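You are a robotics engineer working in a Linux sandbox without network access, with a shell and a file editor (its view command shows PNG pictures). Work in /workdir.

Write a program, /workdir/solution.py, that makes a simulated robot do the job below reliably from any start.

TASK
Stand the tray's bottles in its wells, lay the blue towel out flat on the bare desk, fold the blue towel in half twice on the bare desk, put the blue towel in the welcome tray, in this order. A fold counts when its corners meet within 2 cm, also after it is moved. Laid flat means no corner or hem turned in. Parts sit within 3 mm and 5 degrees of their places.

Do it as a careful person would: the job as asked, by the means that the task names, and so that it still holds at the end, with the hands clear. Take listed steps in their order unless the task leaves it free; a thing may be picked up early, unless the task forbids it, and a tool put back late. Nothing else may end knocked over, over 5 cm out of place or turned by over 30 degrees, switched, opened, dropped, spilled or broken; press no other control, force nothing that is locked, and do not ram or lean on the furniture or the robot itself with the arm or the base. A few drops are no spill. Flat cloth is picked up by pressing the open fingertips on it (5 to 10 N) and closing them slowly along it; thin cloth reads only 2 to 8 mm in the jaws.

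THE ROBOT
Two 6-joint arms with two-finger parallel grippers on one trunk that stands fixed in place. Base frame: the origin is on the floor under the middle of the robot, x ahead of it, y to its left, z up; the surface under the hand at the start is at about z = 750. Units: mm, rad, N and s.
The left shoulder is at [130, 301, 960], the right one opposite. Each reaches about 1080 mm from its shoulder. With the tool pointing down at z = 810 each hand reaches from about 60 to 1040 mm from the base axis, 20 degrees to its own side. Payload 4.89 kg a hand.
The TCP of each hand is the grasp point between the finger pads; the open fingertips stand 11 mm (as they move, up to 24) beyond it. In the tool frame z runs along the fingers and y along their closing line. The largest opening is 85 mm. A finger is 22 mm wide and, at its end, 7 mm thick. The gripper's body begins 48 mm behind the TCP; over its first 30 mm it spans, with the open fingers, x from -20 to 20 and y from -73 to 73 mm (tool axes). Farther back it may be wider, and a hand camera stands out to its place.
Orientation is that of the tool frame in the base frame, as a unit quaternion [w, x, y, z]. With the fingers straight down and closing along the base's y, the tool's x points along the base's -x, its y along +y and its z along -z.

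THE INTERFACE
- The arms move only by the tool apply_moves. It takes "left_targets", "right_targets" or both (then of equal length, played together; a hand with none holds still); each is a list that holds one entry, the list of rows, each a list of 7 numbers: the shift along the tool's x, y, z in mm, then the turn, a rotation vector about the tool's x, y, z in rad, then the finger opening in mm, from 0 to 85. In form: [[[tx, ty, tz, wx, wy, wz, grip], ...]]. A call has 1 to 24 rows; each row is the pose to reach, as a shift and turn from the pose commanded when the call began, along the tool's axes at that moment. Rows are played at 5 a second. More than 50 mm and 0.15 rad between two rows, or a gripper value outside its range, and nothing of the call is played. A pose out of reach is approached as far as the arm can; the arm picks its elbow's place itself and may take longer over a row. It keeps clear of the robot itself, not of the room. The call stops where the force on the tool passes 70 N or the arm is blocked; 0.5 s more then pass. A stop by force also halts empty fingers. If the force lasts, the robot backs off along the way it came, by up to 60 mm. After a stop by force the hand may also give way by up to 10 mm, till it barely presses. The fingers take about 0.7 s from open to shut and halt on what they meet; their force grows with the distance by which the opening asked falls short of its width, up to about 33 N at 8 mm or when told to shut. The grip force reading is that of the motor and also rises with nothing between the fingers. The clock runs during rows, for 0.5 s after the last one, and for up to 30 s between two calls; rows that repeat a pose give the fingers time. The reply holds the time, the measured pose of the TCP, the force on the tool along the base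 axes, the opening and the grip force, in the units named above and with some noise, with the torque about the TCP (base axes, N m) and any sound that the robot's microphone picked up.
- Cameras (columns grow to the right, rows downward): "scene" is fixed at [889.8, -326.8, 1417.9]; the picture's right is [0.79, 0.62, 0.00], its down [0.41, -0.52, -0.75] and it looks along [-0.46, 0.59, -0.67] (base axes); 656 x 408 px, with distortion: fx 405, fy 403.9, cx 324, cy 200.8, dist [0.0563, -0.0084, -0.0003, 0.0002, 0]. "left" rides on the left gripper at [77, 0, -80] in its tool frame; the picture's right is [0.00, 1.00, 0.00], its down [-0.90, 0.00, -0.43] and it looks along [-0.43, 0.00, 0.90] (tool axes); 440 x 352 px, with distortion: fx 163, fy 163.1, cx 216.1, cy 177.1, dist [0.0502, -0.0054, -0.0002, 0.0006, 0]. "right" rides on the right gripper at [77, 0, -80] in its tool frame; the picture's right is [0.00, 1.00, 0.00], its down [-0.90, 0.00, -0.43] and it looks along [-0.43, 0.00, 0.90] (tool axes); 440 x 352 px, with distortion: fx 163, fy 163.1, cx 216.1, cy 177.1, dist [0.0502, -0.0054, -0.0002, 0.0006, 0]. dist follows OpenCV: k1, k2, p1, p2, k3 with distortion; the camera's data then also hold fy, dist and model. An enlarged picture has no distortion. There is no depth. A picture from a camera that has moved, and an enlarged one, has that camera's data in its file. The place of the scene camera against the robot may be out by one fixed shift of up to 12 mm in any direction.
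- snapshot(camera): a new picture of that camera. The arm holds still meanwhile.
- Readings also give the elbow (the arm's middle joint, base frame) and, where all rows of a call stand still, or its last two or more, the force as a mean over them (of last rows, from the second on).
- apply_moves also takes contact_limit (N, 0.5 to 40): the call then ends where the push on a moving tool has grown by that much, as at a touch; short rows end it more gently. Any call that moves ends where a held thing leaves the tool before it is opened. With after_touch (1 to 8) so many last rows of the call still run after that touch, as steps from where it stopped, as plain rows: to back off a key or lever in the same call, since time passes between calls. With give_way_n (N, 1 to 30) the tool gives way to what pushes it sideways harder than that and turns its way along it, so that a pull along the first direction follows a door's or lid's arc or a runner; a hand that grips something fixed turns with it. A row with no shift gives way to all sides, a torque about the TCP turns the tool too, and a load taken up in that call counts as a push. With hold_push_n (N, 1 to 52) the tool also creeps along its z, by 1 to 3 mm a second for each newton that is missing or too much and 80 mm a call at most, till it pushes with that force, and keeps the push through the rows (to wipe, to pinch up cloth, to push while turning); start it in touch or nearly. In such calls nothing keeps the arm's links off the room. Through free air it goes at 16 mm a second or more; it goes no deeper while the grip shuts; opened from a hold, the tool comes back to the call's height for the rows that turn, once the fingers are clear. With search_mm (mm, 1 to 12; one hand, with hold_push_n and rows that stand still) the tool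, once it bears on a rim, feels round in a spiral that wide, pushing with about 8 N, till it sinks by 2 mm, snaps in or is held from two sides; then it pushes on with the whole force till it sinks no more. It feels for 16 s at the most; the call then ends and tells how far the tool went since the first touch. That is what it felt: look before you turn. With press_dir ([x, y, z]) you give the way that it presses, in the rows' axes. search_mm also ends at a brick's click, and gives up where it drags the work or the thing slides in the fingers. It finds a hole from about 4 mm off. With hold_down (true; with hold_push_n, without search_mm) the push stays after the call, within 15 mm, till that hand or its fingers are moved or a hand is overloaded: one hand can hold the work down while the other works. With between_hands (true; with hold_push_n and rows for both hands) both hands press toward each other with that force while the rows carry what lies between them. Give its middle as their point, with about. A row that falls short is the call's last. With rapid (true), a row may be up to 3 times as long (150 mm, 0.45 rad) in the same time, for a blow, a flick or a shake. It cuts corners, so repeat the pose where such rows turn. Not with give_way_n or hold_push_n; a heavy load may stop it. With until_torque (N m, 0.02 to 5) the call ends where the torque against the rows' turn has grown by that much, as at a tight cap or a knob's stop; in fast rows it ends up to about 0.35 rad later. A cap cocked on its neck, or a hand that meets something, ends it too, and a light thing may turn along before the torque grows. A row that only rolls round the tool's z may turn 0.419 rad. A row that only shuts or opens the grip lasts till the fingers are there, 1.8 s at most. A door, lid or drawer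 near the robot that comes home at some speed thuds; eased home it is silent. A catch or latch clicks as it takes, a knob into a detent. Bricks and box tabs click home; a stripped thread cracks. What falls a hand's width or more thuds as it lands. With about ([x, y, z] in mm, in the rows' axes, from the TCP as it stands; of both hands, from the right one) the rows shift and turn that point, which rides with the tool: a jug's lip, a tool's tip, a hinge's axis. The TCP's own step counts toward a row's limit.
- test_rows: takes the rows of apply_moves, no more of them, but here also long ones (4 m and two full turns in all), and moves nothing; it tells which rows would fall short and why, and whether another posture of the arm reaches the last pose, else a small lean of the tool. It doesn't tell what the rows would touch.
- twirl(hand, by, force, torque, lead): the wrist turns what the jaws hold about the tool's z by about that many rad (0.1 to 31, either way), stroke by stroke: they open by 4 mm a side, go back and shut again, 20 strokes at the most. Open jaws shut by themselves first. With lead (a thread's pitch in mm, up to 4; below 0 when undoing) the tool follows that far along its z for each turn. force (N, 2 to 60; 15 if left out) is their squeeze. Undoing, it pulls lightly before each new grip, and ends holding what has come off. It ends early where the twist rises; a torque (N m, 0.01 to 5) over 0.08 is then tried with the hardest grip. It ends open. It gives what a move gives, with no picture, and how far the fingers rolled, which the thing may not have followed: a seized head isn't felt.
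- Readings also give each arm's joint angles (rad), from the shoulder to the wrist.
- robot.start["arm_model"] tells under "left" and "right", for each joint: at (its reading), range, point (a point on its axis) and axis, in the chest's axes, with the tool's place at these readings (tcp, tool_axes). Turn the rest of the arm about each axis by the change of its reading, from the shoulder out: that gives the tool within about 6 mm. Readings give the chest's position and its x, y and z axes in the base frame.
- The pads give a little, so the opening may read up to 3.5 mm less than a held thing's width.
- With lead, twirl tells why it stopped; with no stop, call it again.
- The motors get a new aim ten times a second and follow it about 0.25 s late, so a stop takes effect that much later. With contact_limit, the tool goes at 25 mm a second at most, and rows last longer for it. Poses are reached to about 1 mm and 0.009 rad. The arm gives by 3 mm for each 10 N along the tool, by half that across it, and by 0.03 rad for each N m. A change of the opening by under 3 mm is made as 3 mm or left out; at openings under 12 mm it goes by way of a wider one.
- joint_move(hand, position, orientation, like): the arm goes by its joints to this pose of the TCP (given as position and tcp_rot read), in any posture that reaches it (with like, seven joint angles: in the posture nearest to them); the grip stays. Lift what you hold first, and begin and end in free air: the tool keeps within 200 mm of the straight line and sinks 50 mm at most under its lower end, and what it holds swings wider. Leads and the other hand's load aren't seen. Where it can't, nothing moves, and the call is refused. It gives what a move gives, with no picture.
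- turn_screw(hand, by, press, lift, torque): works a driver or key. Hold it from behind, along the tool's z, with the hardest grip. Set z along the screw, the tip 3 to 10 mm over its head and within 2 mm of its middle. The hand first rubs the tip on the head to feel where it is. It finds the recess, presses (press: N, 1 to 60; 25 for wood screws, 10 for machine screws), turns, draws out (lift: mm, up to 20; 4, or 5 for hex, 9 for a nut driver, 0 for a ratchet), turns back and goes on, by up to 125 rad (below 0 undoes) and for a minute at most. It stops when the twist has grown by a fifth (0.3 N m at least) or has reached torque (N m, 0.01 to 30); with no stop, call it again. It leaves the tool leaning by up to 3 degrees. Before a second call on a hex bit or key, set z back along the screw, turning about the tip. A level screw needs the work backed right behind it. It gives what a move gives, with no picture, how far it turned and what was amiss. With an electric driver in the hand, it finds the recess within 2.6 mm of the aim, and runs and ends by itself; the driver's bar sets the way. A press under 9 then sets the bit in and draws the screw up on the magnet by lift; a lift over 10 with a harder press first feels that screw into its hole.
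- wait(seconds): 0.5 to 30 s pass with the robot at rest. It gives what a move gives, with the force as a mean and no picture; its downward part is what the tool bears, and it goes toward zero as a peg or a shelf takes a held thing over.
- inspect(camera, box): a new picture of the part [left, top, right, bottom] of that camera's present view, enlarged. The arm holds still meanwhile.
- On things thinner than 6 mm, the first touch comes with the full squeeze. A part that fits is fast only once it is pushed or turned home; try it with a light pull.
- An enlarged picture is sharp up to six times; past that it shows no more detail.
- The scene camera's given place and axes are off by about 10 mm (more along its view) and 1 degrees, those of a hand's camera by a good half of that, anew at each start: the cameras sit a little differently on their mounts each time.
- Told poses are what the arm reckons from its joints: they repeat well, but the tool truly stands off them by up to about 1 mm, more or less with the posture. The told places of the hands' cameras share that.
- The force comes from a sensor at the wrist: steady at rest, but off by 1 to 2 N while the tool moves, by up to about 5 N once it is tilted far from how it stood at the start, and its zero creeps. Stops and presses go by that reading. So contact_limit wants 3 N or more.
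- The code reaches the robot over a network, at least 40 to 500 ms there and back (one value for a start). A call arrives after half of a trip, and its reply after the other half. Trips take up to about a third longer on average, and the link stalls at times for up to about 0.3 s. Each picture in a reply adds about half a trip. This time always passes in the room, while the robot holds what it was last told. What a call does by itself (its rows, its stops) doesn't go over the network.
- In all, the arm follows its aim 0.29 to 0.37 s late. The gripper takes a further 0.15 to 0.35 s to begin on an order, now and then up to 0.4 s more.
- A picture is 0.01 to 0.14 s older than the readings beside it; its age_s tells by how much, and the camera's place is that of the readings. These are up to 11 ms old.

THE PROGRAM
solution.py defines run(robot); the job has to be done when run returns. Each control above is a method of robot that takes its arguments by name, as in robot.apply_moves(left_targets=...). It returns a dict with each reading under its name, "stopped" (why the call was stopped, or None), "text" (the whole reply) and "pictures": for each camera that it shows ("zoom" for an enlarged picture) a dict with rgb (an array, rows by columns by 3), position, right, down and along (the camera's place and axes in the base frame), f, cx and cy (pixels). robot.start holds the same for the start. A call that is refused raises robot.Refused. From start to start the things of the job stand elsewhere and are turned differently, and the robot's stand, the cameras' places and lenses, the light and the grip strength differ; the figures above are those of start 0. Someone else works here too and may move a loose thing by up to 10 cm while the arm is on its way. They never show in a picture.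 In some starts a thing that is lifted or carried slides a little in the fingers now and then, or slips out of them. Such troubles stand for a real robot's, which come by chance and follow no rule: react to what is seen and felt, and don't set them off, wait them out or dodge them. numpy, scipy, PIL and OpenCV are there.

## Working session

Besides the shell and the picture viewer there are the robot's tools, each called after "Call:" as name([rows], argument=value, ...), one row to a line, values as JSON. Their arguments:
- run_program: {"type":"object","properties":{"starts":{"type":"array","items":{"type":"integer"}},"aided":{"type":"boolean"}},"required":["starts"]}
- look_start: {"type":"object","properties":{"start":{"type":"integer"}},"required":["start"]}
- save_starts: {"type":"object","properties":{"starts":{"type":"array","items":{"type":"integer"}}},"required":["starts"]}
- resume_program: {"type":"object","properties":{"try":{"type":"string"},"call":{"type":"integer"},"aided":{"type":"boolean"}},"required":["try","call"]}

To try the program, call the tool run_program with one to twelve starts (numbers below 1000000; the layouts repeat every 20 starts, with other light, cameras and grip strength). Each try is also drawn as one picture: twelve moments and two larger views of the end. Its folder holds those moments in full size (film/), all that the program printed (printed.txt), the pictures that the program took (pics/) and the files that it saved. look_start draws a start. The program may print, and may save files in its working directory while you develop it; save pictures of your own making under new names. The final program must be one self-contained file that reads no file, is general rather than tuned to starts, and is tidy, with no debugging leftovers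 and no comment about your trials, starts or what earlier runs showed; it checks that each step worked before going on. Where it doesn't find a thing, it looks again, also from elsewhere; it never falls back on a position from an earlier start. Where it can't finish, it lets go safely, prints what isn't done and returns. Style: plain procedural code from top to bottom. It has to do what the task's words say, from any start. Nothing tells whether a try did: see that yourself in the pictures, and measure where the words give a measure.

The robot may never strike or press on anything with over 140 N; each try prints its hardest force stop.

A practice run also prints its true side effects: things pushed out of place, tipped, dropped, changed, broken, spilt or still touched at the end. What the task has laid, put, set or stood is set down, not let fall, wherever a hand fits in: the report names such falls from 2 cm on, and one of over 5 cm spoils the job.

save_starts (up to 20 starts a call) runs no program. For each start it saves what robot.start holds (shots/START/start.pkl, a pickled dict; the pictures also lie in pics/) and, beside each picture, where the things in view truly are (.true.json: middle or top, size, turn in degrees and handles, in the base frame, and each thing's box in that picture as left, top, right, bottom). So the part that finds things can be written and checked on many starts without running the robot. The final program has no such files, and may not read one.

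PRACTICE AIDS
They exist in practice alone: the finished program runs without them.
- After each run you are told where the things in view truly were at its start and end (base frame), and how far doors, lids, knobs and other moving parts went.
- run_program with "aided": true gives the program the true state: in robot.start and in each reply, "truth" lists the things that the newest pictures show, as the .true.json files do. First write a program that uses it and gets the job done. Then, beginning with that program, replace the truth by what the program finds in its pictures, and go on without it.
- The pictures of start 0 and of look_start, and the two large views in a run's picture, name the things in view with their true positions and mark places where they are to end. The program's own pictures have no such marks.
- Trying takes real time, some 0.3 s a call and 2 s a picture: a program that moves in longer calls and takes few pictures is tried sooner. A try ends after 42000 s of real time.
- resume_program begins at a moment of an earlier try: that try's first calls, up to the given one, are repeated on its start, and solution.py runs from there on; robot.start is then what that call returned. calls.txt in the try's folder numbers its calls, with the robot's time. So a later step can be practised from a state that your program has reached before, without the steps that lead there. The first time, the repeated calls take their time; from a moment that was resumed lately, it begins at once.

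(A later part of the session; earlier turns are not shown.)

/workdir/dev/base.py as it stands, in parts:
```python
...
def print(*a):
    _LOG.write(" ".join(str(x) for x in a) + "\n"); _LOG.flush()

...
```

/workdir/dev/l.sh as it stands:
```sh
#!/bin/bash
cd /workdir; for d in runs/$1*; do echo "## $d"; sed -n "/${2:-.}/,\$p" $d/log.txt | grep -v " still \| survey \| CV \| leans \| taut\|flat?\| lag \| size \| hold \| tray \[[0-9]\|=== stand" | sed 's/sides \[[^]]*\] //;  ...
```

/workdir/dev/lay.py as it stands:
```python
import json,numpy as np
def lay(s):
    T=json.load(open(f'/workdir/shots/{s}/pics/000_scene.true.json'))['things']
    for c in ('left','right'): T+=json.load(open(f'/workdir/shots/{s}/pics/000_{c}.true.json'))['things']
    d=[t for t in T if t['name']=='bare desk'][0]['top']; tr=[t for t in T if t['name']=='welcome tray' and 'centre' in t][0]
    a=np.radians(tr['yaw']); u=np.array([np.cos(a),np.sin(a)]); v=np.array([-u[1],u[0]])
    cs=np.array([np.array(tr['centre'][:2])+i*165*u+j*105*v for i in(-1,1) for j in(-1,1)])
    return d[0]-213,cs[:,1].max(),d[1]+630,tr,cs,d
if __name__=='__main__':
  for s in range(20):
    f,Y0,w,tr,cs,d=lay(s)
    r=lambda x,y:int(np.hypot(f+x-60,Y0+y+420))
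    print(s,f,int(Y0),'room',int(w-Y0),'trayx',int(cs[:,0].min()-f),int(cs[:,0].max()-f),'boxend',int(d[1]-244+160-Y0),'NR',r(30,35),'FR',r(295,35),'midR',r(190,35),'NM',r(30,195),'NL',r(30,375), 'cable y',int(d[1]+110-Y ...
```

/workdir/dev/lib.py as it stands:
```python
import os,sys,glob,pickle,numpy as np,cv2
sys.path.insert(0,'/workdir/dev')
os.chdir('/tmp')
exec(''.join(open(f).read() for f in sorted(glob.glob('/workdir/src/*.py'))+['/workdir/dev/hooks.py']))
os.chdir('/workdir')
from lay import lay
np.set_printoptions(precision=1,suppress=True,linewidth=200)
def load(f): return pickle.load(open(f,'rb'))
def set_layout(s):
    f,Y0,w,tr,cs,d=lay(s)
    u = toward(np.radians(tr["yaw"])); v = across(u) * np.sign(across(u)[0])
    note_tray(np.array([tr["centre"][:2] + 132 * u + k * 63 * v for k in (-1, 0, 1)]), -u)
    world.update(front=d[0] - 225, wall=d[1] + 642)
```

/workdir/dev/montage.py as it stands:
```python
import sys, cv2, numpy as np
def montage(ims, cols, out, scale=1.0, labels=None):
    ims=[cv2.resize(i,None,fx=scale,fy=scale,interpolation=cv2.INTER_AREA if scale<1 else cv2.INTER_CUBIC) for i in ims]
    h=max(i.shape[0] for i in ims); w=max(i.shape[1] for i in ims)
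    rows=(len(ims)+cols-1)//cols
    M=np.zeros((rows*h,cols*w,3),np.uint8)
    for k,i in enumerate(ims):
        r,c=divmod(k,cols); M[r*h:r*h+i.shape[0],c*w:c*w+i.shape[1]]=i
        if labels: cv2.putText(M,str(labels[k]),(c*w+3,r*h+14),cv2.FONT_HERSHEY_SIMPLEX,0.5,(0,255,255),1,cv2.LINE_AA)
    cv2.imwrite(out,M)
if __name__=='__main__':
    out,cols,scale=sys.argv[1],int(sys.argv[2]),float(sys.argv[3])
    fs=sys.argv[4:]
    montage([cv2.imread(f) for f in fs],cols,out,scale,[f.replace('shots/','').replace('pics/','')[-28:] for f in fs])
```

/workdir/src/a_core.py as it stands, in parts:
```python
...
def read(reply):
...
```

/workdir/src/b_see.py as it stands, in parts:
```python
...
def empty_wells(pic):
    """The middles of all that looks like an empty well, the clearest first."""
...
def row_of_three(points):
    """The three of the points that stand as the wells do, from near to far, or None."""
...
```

Call:
run_program(starts=[101,119,102,103,113,115,109,118], aided=true)

```text
start 101: the program ran to its end; ended at 467 s after 203 calls; force stops 0; side effects: none; picture: runs/069_start101/film.png
truly, at the start (base frame, mm): welcome tray middle [497.0, 210.0, 764.0], turned -94.0 degrees; mouthwash bottle middle [485.0, 316.0, 798.0], turned -94.0 degrees; mouthwash bottle middle [525.0, 241.0, 798.0], turned -94.0 degrees; mouthwash bottle middle [479.0, 172.0, 798.0], turned -94.0 degrees; blue towel middle [519.0, 467.0, 772.0], its own corners [[526.0, 509.0, 753.0], [595.0, 402.0, 753.0], [514.0, 347.0, 790.0], [411.0, 546.0, 753.0]], 30% lying open; bare desk top [565.0, 294.0, 750.0], turned -90.0 degrees; welcome tray top [500.0, 243.0, 756.0], turned -94.0 degrees; white box middle [762.0, 50.0, 825.0], turned -93.0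 degrees
truly, at the end (base frame, mm): welcome tray middle [497.0, 210.0, 764.0], turned -94.0 degrees; mouthwash bottle middle [422.0, 83.0, 798.0], turned -101.0 degrees; mouthwash bottle middle [487.0, 79.0, 798.0], turned -91.0 degrees; mouthwash bottle middle [550.0, 74.0, 798.0], turned -101.0 degrees; blue towel middle [484.0, 702.0, 763.0], its own corners [[540.0, 807.0, 754.0], [545.0, 782.0, 777.0], [550.0, 799.0, 763.0], [547.0, 803.0, 758.0]], 27% lying open; bare desk top [565.0, 294.0, 750.0], turned -90.0 degrees; welcome tray top [500.0, 243.0, 756.0], turned -94.0 degrees
Setback: the towel is no longer where it was
Setback: the towel is no longer where it was
Setback: the towel is no longer where it was
Setback: the towel is no longer where it was
Setback: the towel is no longer where it was
Setback: the towel is no longer where it was
Setback: the towel is no longer where it was
Setback: the towel is no longer where it was
Not done: fold the towel twice, put the towel in the tray

start 119: the program ran to its end; ended at 712 s after 315 calls; force stops 0; side effects: none; picture: runs/069_start119/film.png
truly, at the start (base frame, mm): welcome tray middle [532.0, 152.0, 764.0], turned -93.0 degrees; mouthwash bottle middle [517.0, 258.0, 798.0], turned -93.0 degrees; mouthwash bottle middle [559.0, 184.0, 798.0], turned -93.0 degrees; mouthwash bottle middle [515.0, 114.0, 798.0], turned -93.0 degrees; blue towel middle [585.0, 527.0, 771.0], its own corners [[588.0, 574.0, 753.0], [656.0, 462.0, 753.0], [591.0, 411.0, 754.0], [476.0, 610.0, 753.0]], 28% lying open; bare desk top [615.0, 344.0, 750.0], turned -90.0 degrees; welcome tray top [534.0, 185.0, 756.0], turned -93.0 degrees
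truly, at the end (base frame, mm): welcome tray middle [532.0, 152.0, 764.0], turned -93.0 degrees; mouthwash bottle middle [462.0, 24.0, 798.0], turned -98.0 degrees; mouthwash bottle middle [526.0, 21.0, 798.0], turned -98.0 degrees; mouthwash bottle middle [589.0, 18.0, 798.0], turned -96.0 degrees; blue towel middle [527.0, 199.0, 768.0], its own corners [[592.0, 291.0, 759.0], [598.0, 290.0, 781.0], [594.0, 297.0, 775.0], [603.0, 297.0, 765.0]], 26% lying open; bare desk top [615.0, 344.0, 750.0], turned -90.0 degrees; welcome tray top [534.0, 185.0, 756.0], turned -93.0 degrees; white box middle [812.0, 100.0, 825.0], turned -93.0 degrees
Done.

start 102: the program ran to its end; ended at 279 s after 151 calls; force stops 0; side effects: none; picture: runs/069_start102/film.png
truly, at the start (base frame, mm): welcome tray middle [623.0, 103.0, 764.0], turned -93.0 degrees; mouthwash bottle middle [609.0, 209.0, 798.0], turned -93.0 degrees; mouthwash bottle middle [650.0, 135.0, 798.0], turned -93.0 degrees; mouthwash bottle middle [606.0, 65.0, 798.0], turned -93.0 degrees; blue towel middle [659.0, 470.0, 771.0], its own corners [[663.0, 517.0, 753.0], [739.0, 413.0, 753.0], [665.0, 345.0, 756.0], [552.0, 554.0, 753.0]], 30% lying open; bare desk top [715.0, 294.0, 750.0], turned -90.0 degrees; welcome tray top [625.0, 136.0, 756.0], turned -93.0 degrees
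truly, at the end (base frame, mm): welcome tray middle [623.0, 103.0, 764.0], turned -93.0 degrees; mouthwash bottle middle [609.0, 209.0, 798.0], turned -93.0 degrees; mouthwash bottle middle [650.0, 135.0, 798.0], turned -93.0 degrees; mouthwash bottle middle [606.0, 65.0, 798.0], turned -93.0 degrees; blue towel middle [659.0, 470.0, 771.0], its own corners [[663.0, 517.0, 753.0], [739.0, 413.0, 753.0], [665.0, 345.0, 756.0], [552.0, 554.0, 753.0]], 30% lying open; bare desk top [715.0, 294.0, 750.0], turned -90.0 degrees; welcome tray top [625.0, 136.0, 756.0], turned -93.0 degrees
Setback: the pictures of the wells do not agree
Setback: the pictures of the wells do not agree
Not done: stand the bottles in the wells, lay the towel out flat, fold the towel twice, put the towel in the tray

start 103: the program ran to its end; ended at 422 s after 194 calls; force stops 0; side effects: none; picture: runs/069_start103/film.png
truly, at the start (base frame, mm): welcome tray middle [647.0, 2.0, 764.0], turned -94.0 degrees; mouthwash bottle middle [633.0, 108.0, 798.0], turned -94.0 degrees; mouthwash bottle middle [673.0, 34.0, 798.0], turned -94.0 degrees; mouthwash bottle middle [629.0, -36.0, 798.0], turned -94.0 degrees; blue towel middle [664.0, 366.0, 770.0], its own corners [[672.0, 411.0, 753.0], [738.0, 304.0, 753.0], [665.0, 242.0, 761.0], [562.0, 442.0, 753.0]], 30% lying open; bare desk top [715.0, 194.0, 750.0], turned -90.0 degrees; welcome tray top [649.0, 35.0, 756.0], turned -94.0 degrees
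truly, at the end (base frame, mm): welcome tray middle [647.0, 2.0, 764.0], turned -94.0 degrees; mouthwash bottle middle [574.0, -126.0, 798.0], turned -101.0 degrees; mouthwash bottle middle [638.0, -130.0, 798.0], turned -101.0 degrees; mouthwash bottle middle [702.0, -134.0, 798.0], turned -98.0 degrees; blue towel middle [649.0, 35.0, 768.0], its own corners [[714.0, 133.0, 759.0], [715.0, 127.0, 781.0], [714.0, 134.0, 775.0], [720.0, 135.0, 765.0]], 26% lying open; bare desk top [715.0, 194.0, 750.0], turned -90.0 degrees; welcome tray top [649.0, 35.0, 756.0], turned -94.0 degrees; white box middle [912.0, -50.0, 825.0], turned -93.0 degrees
Done.

start 113: the program ran to its end; ended at 1605 s after 773 calls; force stops 1, the hardest at 130 N; side effects: none; picture: runs/069_start113/film.png
truly, at the start (base frame, mm): welcome tray middle [517.0, 40.0, 764.0], turned -90.0 degrees; mouthwash bottle middle [496.0, 145.0, 798.0], turned -90.0 degrees; mouthwash bottle middle [542.0, 73.0, 798.0], turned -90.0 degrees; mouthwash bottle middle [502.0, 1.0, 798.0], turned -90.0 degrees; blue towel middle [605.0, 416.0, 771.0], its own corners [[613.0, 463.0, 753.0], [676.0, 350.0, 754.0], [613.0, 300.0, 755.0], [508.0, 508.0, 753.0]], 30% lying open; bare desk top [615.0, 244.0, 750.0], turned -90.0 degrees; welcome tray top [517.0, 73.0, 756.0], turned -90.0 degrees; white box middle [812.0, 0.0, 825.0], turned -93.0 degrees
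truly, at the end (base frame, mm): welcome tray middle [509.0, 37.0, 764.0], turned -92.0 degrees; mouthwash bottle middle [439.0, -92.0, 798.0], turned -101.0 degrees; mouthwash bottle middle [504.0, -95.0, 798.0], turned -80.0 degrees; mouthwash bottle middle [567.0, -97.0, 798.0], turned -102.0 degrees; blue towel middle [509.0, 78.0, 768.0], its own corners [[575.0, 172.0, 776.0], [572.0, 175.0, 759.0], [579.0, 183.0, 764.0], [579.0, 172.0, 770.0]], 27% lying open; bare desk top [615.0, 244.0, 750.0], turned -90.0 degrees; welcome tray top [510.0, 70.0, 756.0], turned -92.0 degrees; white box middle [810.0, -1.0, 825.0], turned -102.0 degrees
Setback: the towel's corners do not meet
Done.

start 115: the program ran to its end; ended at 1052 s after 419 calls; force stops 0; side effects: none; picture: runs/069_start115/film.png
truly, at the start (base frame, mm): welcome tray middle [552.0, 69.0, 764.0], turned -93.0 degrees; mouthwash bottle middle [537.0, 175.0, 798.0], turned -93.0 degrees; mouthwash bottle middle [579.0, 101.0, 798.0], turned -93.0 degrees; mouthwash bottle middle [536.0, 31.0, 798.0], turned -93.0 degrees; blue towel middle [599.0, 383.0, 770.0], its own corners [[608.0, 431.0, 753.0], [671.0, 322.0, 754.0], [608.0, 260.0, 757.0], [505.0, 478.0, 753.0]], 31% lying open; bare desk top [615.0, 194.0, 750.0], turned -90.0 degrees; welcome tray top [554.0, 102.0, 756.0], turned -93.0 degrees; white box middle [812.0, -50.0, 825.0], turned -93.0 degrees
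truly, at the end (base frame, mm): welcome tray middle [552.0, 70.0, 764.0], turned -93.0 degrees; mouthwash bottle middle [482.0, -60.0, 798.0], turned -105.0 degrees; mouthwash bottle middle [546.0, -62.0, 798.0], turned -86.0 degrees; mouthwash bottle middle [610.0, -65.0, 798.0], turned -96.0 degrees; blue towel middle [548.0, 109.0, 768.0], its own corners [[613.0, 214.0, 764.0], [607.0, 211.0, 770.0], [609.0, 206.0, 780.0], [609.0, 208.0, 759.0]], 26% lying open; bare desk top [615.0, 194.0, 750.0], turned -90.0 degrees; welcome tray top [554.0, 102.0, 756.0], turned -93.0 degrees; white box middle [812.0, -50.0, 825.0], turned -93.0 degrees
Done.

start 109: the program ran to its end; ended at 1085 s after 438 calls; force stops 0; side effects: none; picture: runs/069_start109/film.png
truly, at the start (base frame, mm): welcome tray middle [634.0, 104.0, 764.0], turned -85.0 degrees; mouthwash bottle middle [605.0, 207.0, 798.0], turned -85.0 degrees; mouthwash bottle middle [656.0, 140.0, 798.0], turned -85.0 degrees; mouthwash bottle middle [623.0, 64.0, 798.0], turned -85.0 degrees; blue towel middle [661.0, 470.0, 770.0], its own corners [[664.0, 518.0, 753.0], [737.0, 417.0, 754.0], [690.0, 352.0, 753.0], [551.0, 549.0, 754.0]], 31% lying open; bare desk top [715.0, 294.0, 750.0], turned -90.0 degrees; welcome tray top [631.0, 137.0, 756.0], turned -85.0 degrees
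truly, at the end (base frame, mm): welcome tray middle [634.0, 104.0, 764.0], turned -85.0 degrees; mouthwash bottle middle [581.0, -33.0, 798.0], turned -78.0 degrees; mouthwash bottle middle [645.0, -26.0, 798.0], turned -78.0 degrees; mouthwash bottle middle [709.0, -21.0, 798.0], turned -124.0 degrees; blue towel middle [628.0, 144.0, 768.0], its own corners [[684.0, 256.0, 764.0], [683.0, 249.0, 770.0], [681.0, 246.0, 779.0], [680.0, 245.0, 759.0]], 26% lying open; bare desk top [715.0, 294.0, 750.0], turned -90.0 degrees; welcome tray top [631.0, 137.0, 756.0], turned -85.0 degrees; white box middle [913.0, 50.0, 825.0], turned -93.0 degrees
Done.

start 118: the program ran to its end; ended at 494 s after 228 calls; force stops 0; side effects: none; picture: runs/069_start118/film.png
truly, at the start (base frame, mm): welcome tray middle [558.0, -6.0, 764.0], turned 93.0 degrees; mouthwash bottle middle [583.0, -110.0, 798.0], turned 93.0 degrees; mouthwash bottle middle [534.0, -40.0, 798.0], turned 93.0 degrees; mouthwash bottle middle [571.0, 34.0, 798.0], turned 93.0 degrees; blue towel middle [585.0, 377.0, 771.0], its own corners [[588.0, 424.0, 753.0], [656.0, 312.0, 753.0], [591.0, 261.0, 754.0], [476.0, 460.0, 753.0]], 28% lying open; bare desk top [615.0, 194.0, 750.0], turned -90.0 degrees; welcome tray top [559.0, -39.0, 756.0], turned 93.0 degrees; white box middle [812.0, -50.0, 825.0], turned -93.0 degrees
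truly, at the end (base frame, mm): welcome tray middle [558.0, -6.0, 764.0], turned 93.0 degrees; mouthwash bottle middle [487.0, 123.0, 798.0], turned 97.0 degrees; mouthwash bottle middle [550.0, 126.0, 798.0], turned 98.0 degrees; mouthwash bottle middle [614.0, 129.0, 798.0], turned 85.0 degrees; blue towel middle [562.0, -19.0, 769.0], its own corners [[622.0, 77.0, 759.0], [625.0, 77.0, 782.0], [621.0, 82.0, 773.0], [629.0, 88.0, 763.0]], 27% lying open; bare desk top [615.0, 194.0, 750.0], turned -90.0 degrees; welcome tray top [559.0, -39.0, 756.0], turned 93.0 degrees; white box middle [812.0, -50.0, 825.0], turned -93.0 degrees
Done.
```

```bash
cd /workdir; dev/l.sh 069_start101 "=== first" 140 | head -24; cut -c1-200 runs/069_start102/log.txt | grep -v " lag " | head -20; dev/l.sh 069_start113 "=== lay" 150 | grep -v "touch\|top layer"
```

```text
## runs/069_start101
269 === first_fold 126
320 === second_fold 143
330 FOLD1 call 146 len 394 widths [144, 150, 147] area 0.494 top-bottom [-2, -5] [-3, -7] z [3, 4, 7, 16]
341 pinch l[152,74,779]o=9.7
351 === even_out_on_desk 154
354 FOLD2 call 156 len 199 widths [148, 151, 153] area 0.249 along [-9, -5, -1, 16] across [-5, 2, 5, -1] XY 25 3D 34 z [4, 8, 13, 27]
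359 SETBACK the towel is no longer where it was l[191,328,877]o=85.3
363 === even_out_on_desk 160
368 FOLD2 call 162 len 199 widths [148, 151, 153] area 0.249 along [-9, -5, -1, 16] across [-5, 2, 5, -1] XY 25 3D 34 z [4, 8, 13, 27]
373 SETBACK the towel is no longer where it was l[191,328,877]o=85.3 r[63,-981,1060]o=50.4
378 === even_out_on_desk 166
382 FOLD2 call 168 len 199 widths [148, 151, 153] area 0.249 along [-9, -5, -1, 16] across [-5, 2, 5, -1] XY 25 3D 34 z [4, 8, 13, 27]
388 SETBACK the towel is no longer where it was l[191,328,877]o=85.3 r[63,-981,1060]o=50.4
392 === even_out_on_desk 172
397 FOLD2 call 174 len 199 widths [148, 151, 152] area 0.249 along [-9, -5, -1, 16] across [-5, 2, 5, -1] XY 25 3D 34 z [4, 8, 13, 27]
402 SETBACK the towel is no longer where it was l[191,328,876]o=85.3 r[63,-981,1060]o=50.4
407 === even_out_on_desk 178
411 FOLD2 call 180 len 199 widths [148, 151, 153] area 0.249 along [-9, -5, -1, 16] across [-5, 2, 5, -1] XY 25 3D 34 z [4, 8, 13, 27]
416 SETBACK the towel is no longer where it was l[191,327,877]o=85.3 r[63,-981,1060]o=50.4
421 === even_out_on_desk 184
426 FOLD2 call 186 len 199 widths [148, 151, 153] area 0.249 along [-9, -5, -1, 16] across [-5, 2, 5, -1] XY 25 3D 34 z [4, 8, 13, 27]
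431 SETBACK the towel is no longer where it was l[192,328,877]o=85.3 r[63,-981,1060]o=50.4
436 === even_out_on_desk 190
0 === look_around 0
133 SETBACK the pictures of the wells do not agree l[468,620,1080]o=85.0 r[403,-602,1058]o=85.0
136 === look_around 75
275 SETBACK the pictures of the wells do not agree l[471,620,1082]o=85.0 r[398,-599,1060]o=85.0
## runs/069_start113
393 === lay_out_flat 236
400 spread False 27 [[218,119],[133,316]] stalls 0
468 spread True 957 [[51,388],[106,27]] stalls 0
520 === first_fold 279
554 === second_fold 295
563 FOLD1 call 298 len 396 widths [138, 150, 150] area 0.491 top-bottom [-1, -4] [-1, -5] z [3, 3, 8, 14]
573 pinch l[142,73,779]o=8.7
583 === even_out_on_desk 306
585 FOLD2 call 308 len 199 widths [156, 153, 150] area 0.255 along [-7, -6, -2, 15] across [-7, -1, 7, 2] XY 23 3D 32 z [3, 8, 15, 26]
590 STACK [-13, -1] true [[9, 11], [8, 5], [5, -3], [-12, 2]] z [3, 8, 15, 26] XY 23 3D 32
621 STACK [-3, 2] true [[7, 12], [7, 6], [4, -2], [-5, 6]] z [3, 8, 14, 22] XY 14 3D 23
629 === put_in_tray 323
635 FOLD2 call 326 len 195 widths [156, 155, 150] area 0.252 along [-4, -4, -1, 8] across [-6, 0, 8, -1] XY 14 3D 23 z [3, 8, 14, 22]
647 fold gripped l[141,229,788]o=11.7 open 0.26 top 789 [[201,418,753],[209,403,774],[215,415,764],[207,418,758]] SPREAD 27
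668 === even_out_in_tray 341
676 TRAY call 344 len 212 widths [152, 153, 151] area 0.266 along [-13, -13, 6, 21] across [-5, 0, 4, 1] XY 34 3D 40 z [9, 14, 21, 29]
676 in tray [[-98.0, -70.0], [109.0, -68.0], [113.0, 77.0], [-88.0, 70.0]]
680 STACK [-30, -1] true [[3, 5], [3, 0], [-16, -3], [-31, 0]] z [3, 8, 15, 23] XY 34 3D 40
692 STACK [-22, 0] true [[-4, 4], [2, -1], [-15, -4], [-23, 1]] z [3, 8, 15, 24] XY 25 3D 30
704 STACK [-15, 3] true [[-4, 4], [3, -1], [-14, -3], [-15, 3]] z [3, 8, 15, 24] XY 18 3D 24
716 STACK [-15, 1] true [[-5, 3], [2, -1], [-15, -4], [-15, 2]] z [3, 8, 14, 24] XY 17 3D 24
727 STACK [-14, 1] true [[-6, 3], [3, -1], [-14, -4], [-14, 2]] z [3, 8, 14, 24] XY 17 3D 24
739 STACK [-13, 3] true [[-6, 3], [3, 0], [-14, -4], [-14, 2]] z [3, 8, 14, 24] XY 17 3D 24
751 STACK [-14, 1] true [[-6, 3], [3, -1], [-14, -4], [-14, 2]] z [3, 8, 14, 24] XY 17 3D 24
762 STACK [-13, 2] true [[-7, 2], [3, -1], [-14, -5], [-14, 2]] z [3, 8, 14, 24] XY 17 3D 23
774 STACK [-13, 1] true [[-7, 3], [2, -1], [-14, -5], [-14, 1]] z [3, 8, 14, 24] XY 16 3D 23
785 STACK [-12, 2] true [[-8, 2], [3, -1], [-12, -4], [-13, 2]] z [3, 8, 14, 23] XY 15 3D 21
797 STACK [-11, 3] true [[-7, 3], [3, 0], [-12, -3], [-12, 3]] z [3, 8, 14, 24] XY 15 3D 22
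808 STACK [-12, 2] true [[-7, 3], [3, 0], [-12, -4], [-12, 2]] z [3, 8, 14, 24] XY 15 3D 22
820 STACK [-12, 1] true [[-7, 2], [3, -1], [-12, -4], [-12, 2]] z [3, 8, 14, 24] XY 15 3D 22
831 STACK [-12, 2] true [[-7, 2], [3, -1], [-11, -3], [-12, 2]] z [3, 8, 14, 24] XY 15 3D 22
840 SETBACK the towel's corners do not meet l[143,-43,794]o=50.4
845 === lay_out_flat 458
851 spread False 90 [[176,-207],[65,-35]] stalls 0
902 spread False -161 [[288,45],[296,246]] stalls 1
954 spread False -169 [[301,59],[298,259]] stalls 2
959 STOP stopped in row 21 (right hand): the force on the tool passed its limit at 130 N (the readings are from after the stop); the commanded pose is
959 trouble stopped in row 21 (right hand): the force on the tool passed its limit at 130 N (the readings are from after the stop); the commanded pose
972 spread False -170 [[302,59],[297,259]] stalls 0
1032 spread False -169 [[299,62],[303,262]] stalls 0
1086 spread False -171 [[296,59],[305,259]] stalls 1
1140 spread False -168 [[295,55],[298,255]] stalls 2
1151 STOP stopped in row 4 (left hand): the held thing left the tool; the commanded pose is now the measured one l[298,260,774]o=40.5 r[295,52,798]o=4
1190 spread False -180 [[303,46],[301,245]] stalls 3
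1244 draw out
1281 spread False 453 [[147,436],[147,227]] stalls 0
1344 spread False 848 [[216,281],[69,16]] stalls 0
1405 === first_fold 670
1443 === second_fold 688
1453 FOLD1 call 692 len 397 widths [143, 150, 141] area 0.493 top-bottom [3, -7] [2, -10] z [3, 5, 7, 18]
1463 pinch l[151,74,780]o=10.5
1472 === even_out_on_desk 700
1475 FOLD2 call 702 len 197 widths [148, 149, 151] area 0.246 along [-1, -3, -3, 7] across [-6, 4, 3, -2] XY 12 3D 19 z [3, 6, 13, 20]
1480 STACK [-5, 3] true [[0, 9], [1, -1], [2, 0], [-8, 5]] z [3, 6, 13, 20] XY 12 3D 19
1488 === put_in_tray 707
1495 FOLD2 call 710 len 198 widths [148, 150, 151] area 0.246 along [-1, -3, -3, 7] across [-6, 4, 3, -2] XY 12 3D 19 z [3, 6, 13, 20]
1506 fold gripped l[144,233,789]o=9.3 open 0.25 top 798 [[204,412,770],[199,423,753],[209,425,756],[208,425,763]] SPREAD 21
1526 === even_out_in_tray 725
1535 TRAY call 728 len 207 widths [154, 151, 151] area 0.262 along [-12, -12, 4, 19] across [-8, 2, 3, 4] XY 33 3D 37 z [9, 12, 20, 25]
1535 in tray [[-98.0, -72.0], [106.0, -67.0], [103.0, 82.0], [-99.0, 72.0]]
1540 STACK [-25, -3] true [[1, 10], [1, 0], [-15, -1], [-29, -2]] z [3, 6, 14, 19] XY 33 3D 37
1552 STACK [-12, 0] true [[-2, 8], [2, -1], [-13, -2], [-15, 1]] z [3, 7, 13, 20] XY 17 3D 23
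1563 STACK [-11, 0] true [[-4, 7], [1, -1], [-14, -3], [-14, 0]] z [3, 7, 13, 20] XY 15 3D 21
1575 STACK [-9, 1] true [[-5, 7], [2, -1], [-10, -1], [-12, 2]] z [3, 8, 14, 20] XY 14 3D 19
1586 STACK [-8, 1] true [[-5, 7], [2, 0], [-9, -1], [-11, 3]] z [3, 8, 14, 20] XY 13 3D 18
1598 STACK [-6, 3] true [[-6, 7], [2, 0], [-9, 0], [-9, 4]] z [3, 8, 14, 20] XY 12 3D 18
1603 TRAY call 772 len 205 widths [150, 150, 152] area 0.257 along [0, -7, 4, 3] across [-4, 3, 3, -1] XY 12 3D 18 z [9, 14, 20, 26]
1603 in tray [[104.0, 85.0], [-93.0, 71.0], [-85.0, -70.0], [115.0, -64.0]]
```

```bash
cd /workdir && cat dev/mp.py; F=$(ls runs/069_start102/*.pkl | head -11); python3 dev/mp.py view/a.png 4 0.8 runs/069_start101/158_l.pkl $F; python3 - <<'E'
exec(open('/workdir/dev/lib.py').read())
for f in sorted(glob.glob('runs/069_start102/*.pkl'))[:12]:
    pic=load(f)[0]; W=empty_wells(pic); print(f[-9:], np.round(W).tolist(), row_of_three(W) is not None, pic['rgb'].mean((0,1)).round())
E
```

```text
import sys,pickle,cv2,glob
sys.path.insert(0,'/workdir/dev')
from montage import montage
out,cols,scale=sys.argv[1],int(sys.argv[2]),float(sys.argv[3])
ims=[];lab=[]
for f in sys.argv[4:]:
    if f.endswith('.pkl'):
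        pic=pickle.load(open(f,'rb'))[0]; im=pic['rgb'][...,::-1].copy()
        if pic['down'][2]>0.3: im=im[::-1,::-1].copy()
    else: im=cv2.imread(f)
    ims.append(im); lab.append(f.split('start')[-1].replace('pics/','')[:-4])
montage(ims,cols,out,scale,lab)
003_r.pkl [[618.0, -30.0], [684.0, -34.0], [552.0, -27.0], [617.0, 74.0], [669.0, 158.0], [618.0, 246.0], [468.0, 369.0], [688.0, 390.0]] True [80. 72. 53.]
005_r.pkl [[682.0, -31.0], [616.0, -29.0], [549.0, -26.0], [601.0, 90.0]] True [101.  87.  58.]
007_r.pkl [[683.0, -30.0], [616.0, -27.0], [547.0, -24.0]] False [99. 83. 56.]
009_r.pkl [[683.0, -32.0], [615.0, -29.0], [547.0, -26.0], [587.0, 98.0], [721.0, 94.0]] False [106.  90.  60.]
011_r.pkl [[614.0, -29.0], [683.0, -32.0], [548.0, -26.0], [709.0, 24.0]] False [109.  93.  64.]
013_r.pkl [[685.0, -33.0], [617.0, -30.0], [549.0, -27.0]] False [94. 79. 54.]
016_l.pkl [[675.0, -33.0], [611.0, -29.0], [546.0, -26.0], [598.0, 78.0], [770.0, -185.0]] True [92. 73. 47.]
018_l.pkl [[679.0, -26.0], [615.0, -23.0], [551.0, -19.0]] True [93. 73. 47.]
020_l.pkl [[676.0, -32.0], [612.0, -29.0], [547.0, -26.0], [584.0, 93.0], [530.0, 91.0], [724.0, -143.0]] True [91. 72. 46.]
022_l.pkl [[612.0, -29.0], [675.0, -32.0], [738.0, -155.0], [548.0, -26.0], [698.0, 21.0]] True [99. 78. 51.]
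024_l.pkl [[681.0, -37.0], [618.0, -34.0], [553.0, -31.0], [604.0, 75.0]] True [85. 67. 44.]
027_r.pkl [[618.0, -31.0], [552.0, -28.0], [684.0, -34.0], [617.0, 74.0], [668.0, 158.0], [620.0, 246.0], [469.0, 370.0], [811.0, -207.0]] True [84. 77. 56.]
```

View /workdir/view/a.png

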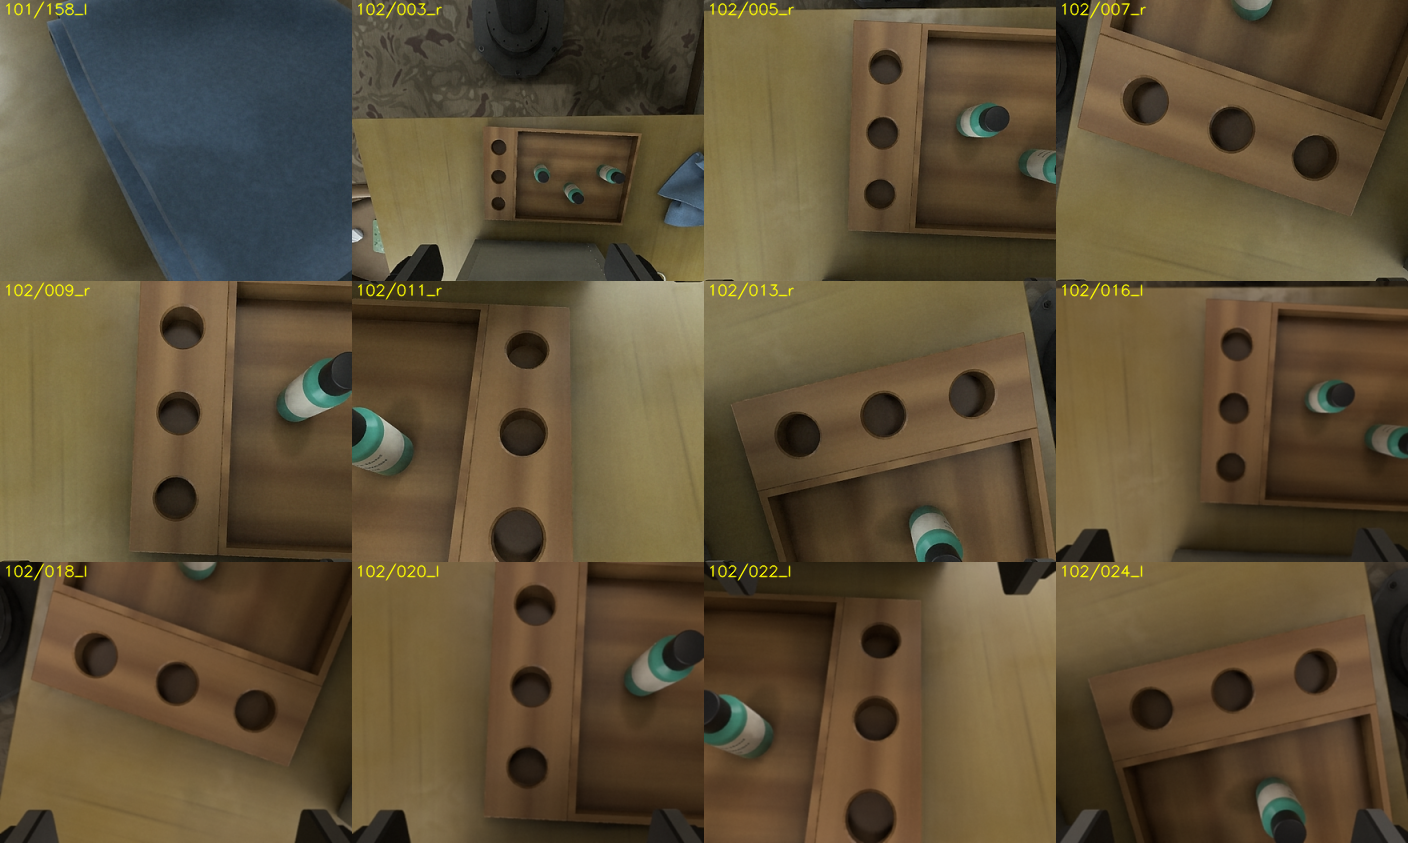

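```bash
cd /workdir && wc -l src/*.py && cat src/a_core.py
```

```text
  245 src/a_core.py
  127 src/b_see.py
   99 src/c_tray.py
  200 src/d_bottles.py
  253 src/e_cloth.py
  175 src/f_flat.py
  236 src/g_fold.py
   35 src/h_run.py
 1370 total
"""Stands the bottles in the tray's wells, lays the towel flat, folds it twice and puts it in the tray.

Lengths are in mm and angles in rad, in the base frame. All seeing is done with the hand cameras.
"""
from itertools import combinations, product

import cv2
import numpy as np
from scipy.ndimage import gaussian_filter1d, gaussian_gradient_magnitude, map_coordinates, maximum_filter1d, median_filter
from scipy.optimize import least_squares
from scipy.spatial.transform import Rotation

# The robot
HANDS = ("left", "right")
SIDE = {"left": 1, "right": -1}
ARM_BASE = {"left": np.array([60.0, 420.0]), "right": np.array([60.0, -420.0])}
PARKING = {"left": np.array([470.0, 620.0, 1080.0]), "right": np.array([400.0, -600.0, 1060.0])}
SHOULDER_Z, UPPER_ARM, FOREARM, ARM_RADIUS = 960.0, 425.0, 392.0, 56.0
CAMERA = np.array([77.0, 0.0, -80.0])
HAND_BALLS = np.array([[0, 0, -60, 26], [0, 42, -40, 22], [0, -42, -40, 22], [0, 0, -105, 42], [0, 0, -160, 44],
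                       [0, 0, -230, 62], [*CAMERA, 28]], float)  # x, y, z in the tool frame, and radius

# The things
DESK = 750.0
DESK_DEPTH = 450.0
BOX_DEPTH, BOX_FROM_WALL, BOX_TOP = 292.0, (715.0, 1055.0), 905.0  # the room that is kept free for the white box
TRAY_FLOOR, TRAY_RIM = 756.0, 778.0
WELL_MOUTH = 776.5
TRAY_HALF = np.array([165.0, 105.0])
WELLS_FROM_MIDDLE, WELL_PITCH, WELL_RADIUS = 132.0, 63.0, 16.0
COMPARTMENT_FROM_MIDDLE, COMPARTMENT_HALF = 33.0, np.array([124.0, 97.0])
BOTTLE_HEIGHT, BOTTLE_WIDTH, CAP_DEPTH = 84.0, 30.0, 9.0
BOTTLE_GRIP = 43.0  # the height of the TCP over the foot of a held bottle
TOWEL_LONG, TOWEL_SHORT = 399.0, 295.0
CREEP = 2.0  # how far off its middle the towel is pinched, as the upper half of a fold comes out longer

UP = np.array([0.0, 0.0, 1.0])

hand = {h: {"fix": np.zeros(6)} for h in HANDS}  # the latest readings, and the camera's correction
world = {}                                       # the robot, and what has been seen of the room


class Trouble(Exception):
    """A step did not work."""


class Moved(Trouble):
    """A thing is no longer where it was seen."""


# ---------------------------------------------------------------- geometry

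def unit(v):
    return np.asarray(v, float) / np.linalg.norm(v)


def norm(v):
    return np.linalg.norm(v, axis=-1)


def heading(v):
    return np.arctan2(v[1], v[0])


def toward(angle):
    return np.array([np.cos(angle), np.sin(angle)])


def across(v):
    """v turned a quarter turn to the left."""
    return np.stack([-v[..., 1], v[..., 0]], -1)


def wrap(angle, period=2 * np.pi):
    return (angle + period / 2) % period - period / 2


def at(xy, z):
    xy = np.asarray(xy, float)
    return np.stack(np.broadcast_arrays(xy[..., 0], xy[..., 1], z), -1)


def turned(rotation_vector):
    return Rotation.from_rotvec(rotation_vector).as_matrix()


def down(yaw=0.0, lean=0.0, lean_to=np.pi):
    """The tool pointing down, its jaws closing along y turned by yaw, its tip leaning toward the heading lean_to."""
    return turned(at(-lean * across(toward(lean_to)), 0)) @ turned(yaw * UP) @ np.diag([-1.0, 1.0, -1.0])


def turn_between(first, last):
    """The rotation vector, in the tool's axes, between two orientations, by the way round that the wrist's stop leaves open."""
    turn = Rotation.from_matrix(first.T @ last).as_rotvec()
    yaws = [heading(-R[:2, 0] - across(R[:2, 1])) for R in (first, last)]
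    return turn - 2 * np.pi * unit(turn) if abs(yaws[1] - yaws[0]) > 3 and turn[2] * (yaws[1] - yaws[0]) > 0 else turn


def tip_length(opening):
    """How far the fingertips stand beyond the TCP."""
    return np.interp(opening, [0, 20, 45, 65, 85], [24, 24, 22, 18, 11])


def arm_points(h, p, R):
    """Points along the forearm and the wrist at this pose; None unless the arm gets there with its joints off their stops."""
    base = at(ARM_BASE[h], SHOULDER_Z)
    wrist = p - 242 * R[:, 2] - base
    if norm(wrist[:2]) < 180:
        return None
    plane = toward(heading(wrist) + SIDE[h] * np.arcsin(133 / norm(wrist[:2])))
    link = unit(np.cross(R[:, 2], at(across(plane), 0)))
    joint = wrist - 100 * link
    end = at(plane * (joint[:2] @ plane), joint[2])
    if not 150 < norm(end) < 806 or abs(np.arctan2(link @ R[:, 1], -link @ R[:, 0])) > 2.85:
        return None
    pitch = np.arctan2(end[2], end[:2] @ plane) + np.arccos((UPPER_ARM ** 2 + end @ end - FOREARM ** 2) / (2 * UPPER_ARM * norm(end)))
    elbow = UPPER_ARM * at(np.cos(pitch) * plane, np.sin(pitch))
    return base + np.r_[np.linspace(elbow, end, 12), [(end + joint) / 2, joint]]


def reaches(h, p, R):
    return arm_points(h, p, R) is not None


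def tray_axes():
    return np.c_[world["tray"]["axis"], across(world["tray"]["axis"])]


def compartment():
    return world["tray"]["middle"] + COMPARTMENT_FROM_MIDDLE * world["tray"]["axis"]


def hand_balls(p, R):
    return p + HAND_BALLS[:, :3] @ R.T


def fits(h, p, R, bottles=()):
    """Whether the arm gets to this pose, and keeps off the desk, the wall, the white box, the tray and the bottles."""
    arm = arm_points(h, p, R)
    if arm is None:
        return False
    c, radius = np.r_[hand_balls(p, R), arm], np.r_[HAND_BALLS[:, 3], np.full(len(arm), ARM_RADIUS)] + 4
    tray = world["tray"]
    local = (c[:, :2] - tray["middle"]) @ tray_axes()
    from_wall = world["wall"] - c[:, 1]
    beside_box = np.maximum(BOX_FROM_WALL[0] - from_wall, from_wall - BOX_FROM_WALL[1])
    gaps = [c[:, 2] - DESK, from_wall,
            norm(np.maximum(np.c_[np.abs(local) - TRAY_HALF, c[:, 2] - TRAY_RIM], 0)),
            norm(np.maximum(np.c_[world["front"] + BOX_DEPTH - c[:, 0], beside_box, c[:, 2] - BOX_TOP], 0))]
    for bottle in (*tray["wells"], *bottles):
        gaps.append(norm(np.maximum(np.c_[norm(c[:, :2] - bottle) - 14, c[:, 2] - TRAY_FLOOR - BOTTLE_HEIGHT], 0)))
    return bool(np.all(np.array(gaps) > radius))


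# ---------------------------------------------------------------- moving

def read(reply):
    for h in HANDS:
        if h + "_position" in reply:
            w, x, y, z = reply[h + "_tcp_rot"]
            hand[h].update(p=np.array(reply[h + "_position"], float), R=Rotation.from_quat([x, y, z, w]).as_matrix(),
                           opening=reply[h + "_opening"])
    dev_read(reply)  # dev
    return reply


def arrived(goals):
    """Whether the hands are at these points; one that lags is given a moment more."""
    if any(norm(hand[h]["p"] - goal) > 4 for h, goal in goals.items()):
        log("lag", [round(norm(hand[h]["p"] - goal)) for h, goal in goals.items()])  # dev
        read(world["robot"].wait(seconds=0.6))
    return all(norm(hand[h]["p"] - goal) < 10 for h, goal in goals.items())


def play(paths, **options):
    """Plays (position, orientation, grip) rows for one hand or both; tells why they were stopped, or None."""
    for first in range(0, len(next(iter(paths.values()))), 24):
        targets = {}
        for h, path in paths.items():
            p0, R0 = hand[h]["p"], hand[h]["R"]
            rows = [[*R0.T @ (p - p0), *Rotation.from_matrix(R0.T @ R).as_rotvec(), grip] for p, R, grip in path[first:first + 24]]
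            targets[h + "_targets"] = [np.array(rows).tolist()]
            hand[h]["grip"] = rows[-1][6]
        try:
            stopped = read(world["robot"].apply_moves(**targets, **options))["stopped"]
        except world["robot"].Refused as refusal:
            raise Trouble(f"a move was refused: {refusal}")
        if stopped:
            return stopped
        if not options and not arrived({h: path[:first + 24][-1][0] for h, path in paths.items()}):
            log("SHORT", hands(), D["last"]["text"][:500].replace("\n", " | "))  # dev
            return "a hand fell short"
    return None


def route(legs, speed=240.0, rest=0, **options):
    """Moves through (position, orientation, grip) waypoints, where None keeps what was before; tells why it stopped."""
    paths = {h: [(hand[h]["p"], hand[h]["R"], hand[h]["grip"])] for h in legs}
    for waypoints in zip(*legs.values()):
        steps = {}
        for h, (p, R, grip) in zip(legs, waypoints):
            p0, R0, grip0 = paths[h][-1]
            steps[h] = (np.zeros(3) if p is None else p - p0,
                        np.zeros(3) if R is None else turn_between(R0, R),
                        grip0 if grip is None else grip)
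        count = int(np.ceil(max(max(5 * norm(shift) / speed, norm(turn) / 0.135, 1) for shift, turn, _ in steps.values())))
        for h, (shift, turn, grip) in steps.items():
            p0, R0, _ = paths[h][-1]
            paths[h] += [(p0 + shift * i / count, R0 @ turned(turn * i / count), grip) for i in range(1, count + 1)]
    return play({h: path[1:] + path[-1:] * rest for h, path in paths.items()}, **options)


def travel(legs, **options):
    """A route that has to run to its end."""
    stopped = route(legs, **options)
    if stopped:
        raise Trouble(stopped)


def move(h, p=None, R=None, grip=None, **options):
    travel({h: [(p, R, grip)]}, **options)


def touch_down(h, lowest, force=4):
    """Lowers the hand till it touches; False if it gets to the height lowest without a touch."""
    return route({h: [(at(hand[h]["p"], lowest), None, None)]}, speed=25, contact_limit=force) is not None


def rise(h, z):
    """The waypoint straight over the hand at the height z or above, drawn in as far as the arm's reach asks."""
    p, R = at(hand[h]["p"], max(z, hand[h]["p"][2])), hand[h]["R"]
    for _ in range(12):
        if not reaches(h, p, R) and norm(p[:2] - ARM_BASE[h]) > 600:
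            p = p - at(10 * unit(p[:2] - ARM_BASE[h]), 0)
    return p, None, None


def park(h):
    if norm(hand[h]["p"] - PARKING[h]) > 20:
        travel({h: [rise(h, 930), (PARKING[h], down(), 85)]})


def make_way(h):
    """Takes the other hand, which is empty, out of this one's way."""
    park("left" if h == "right" else "right")
```

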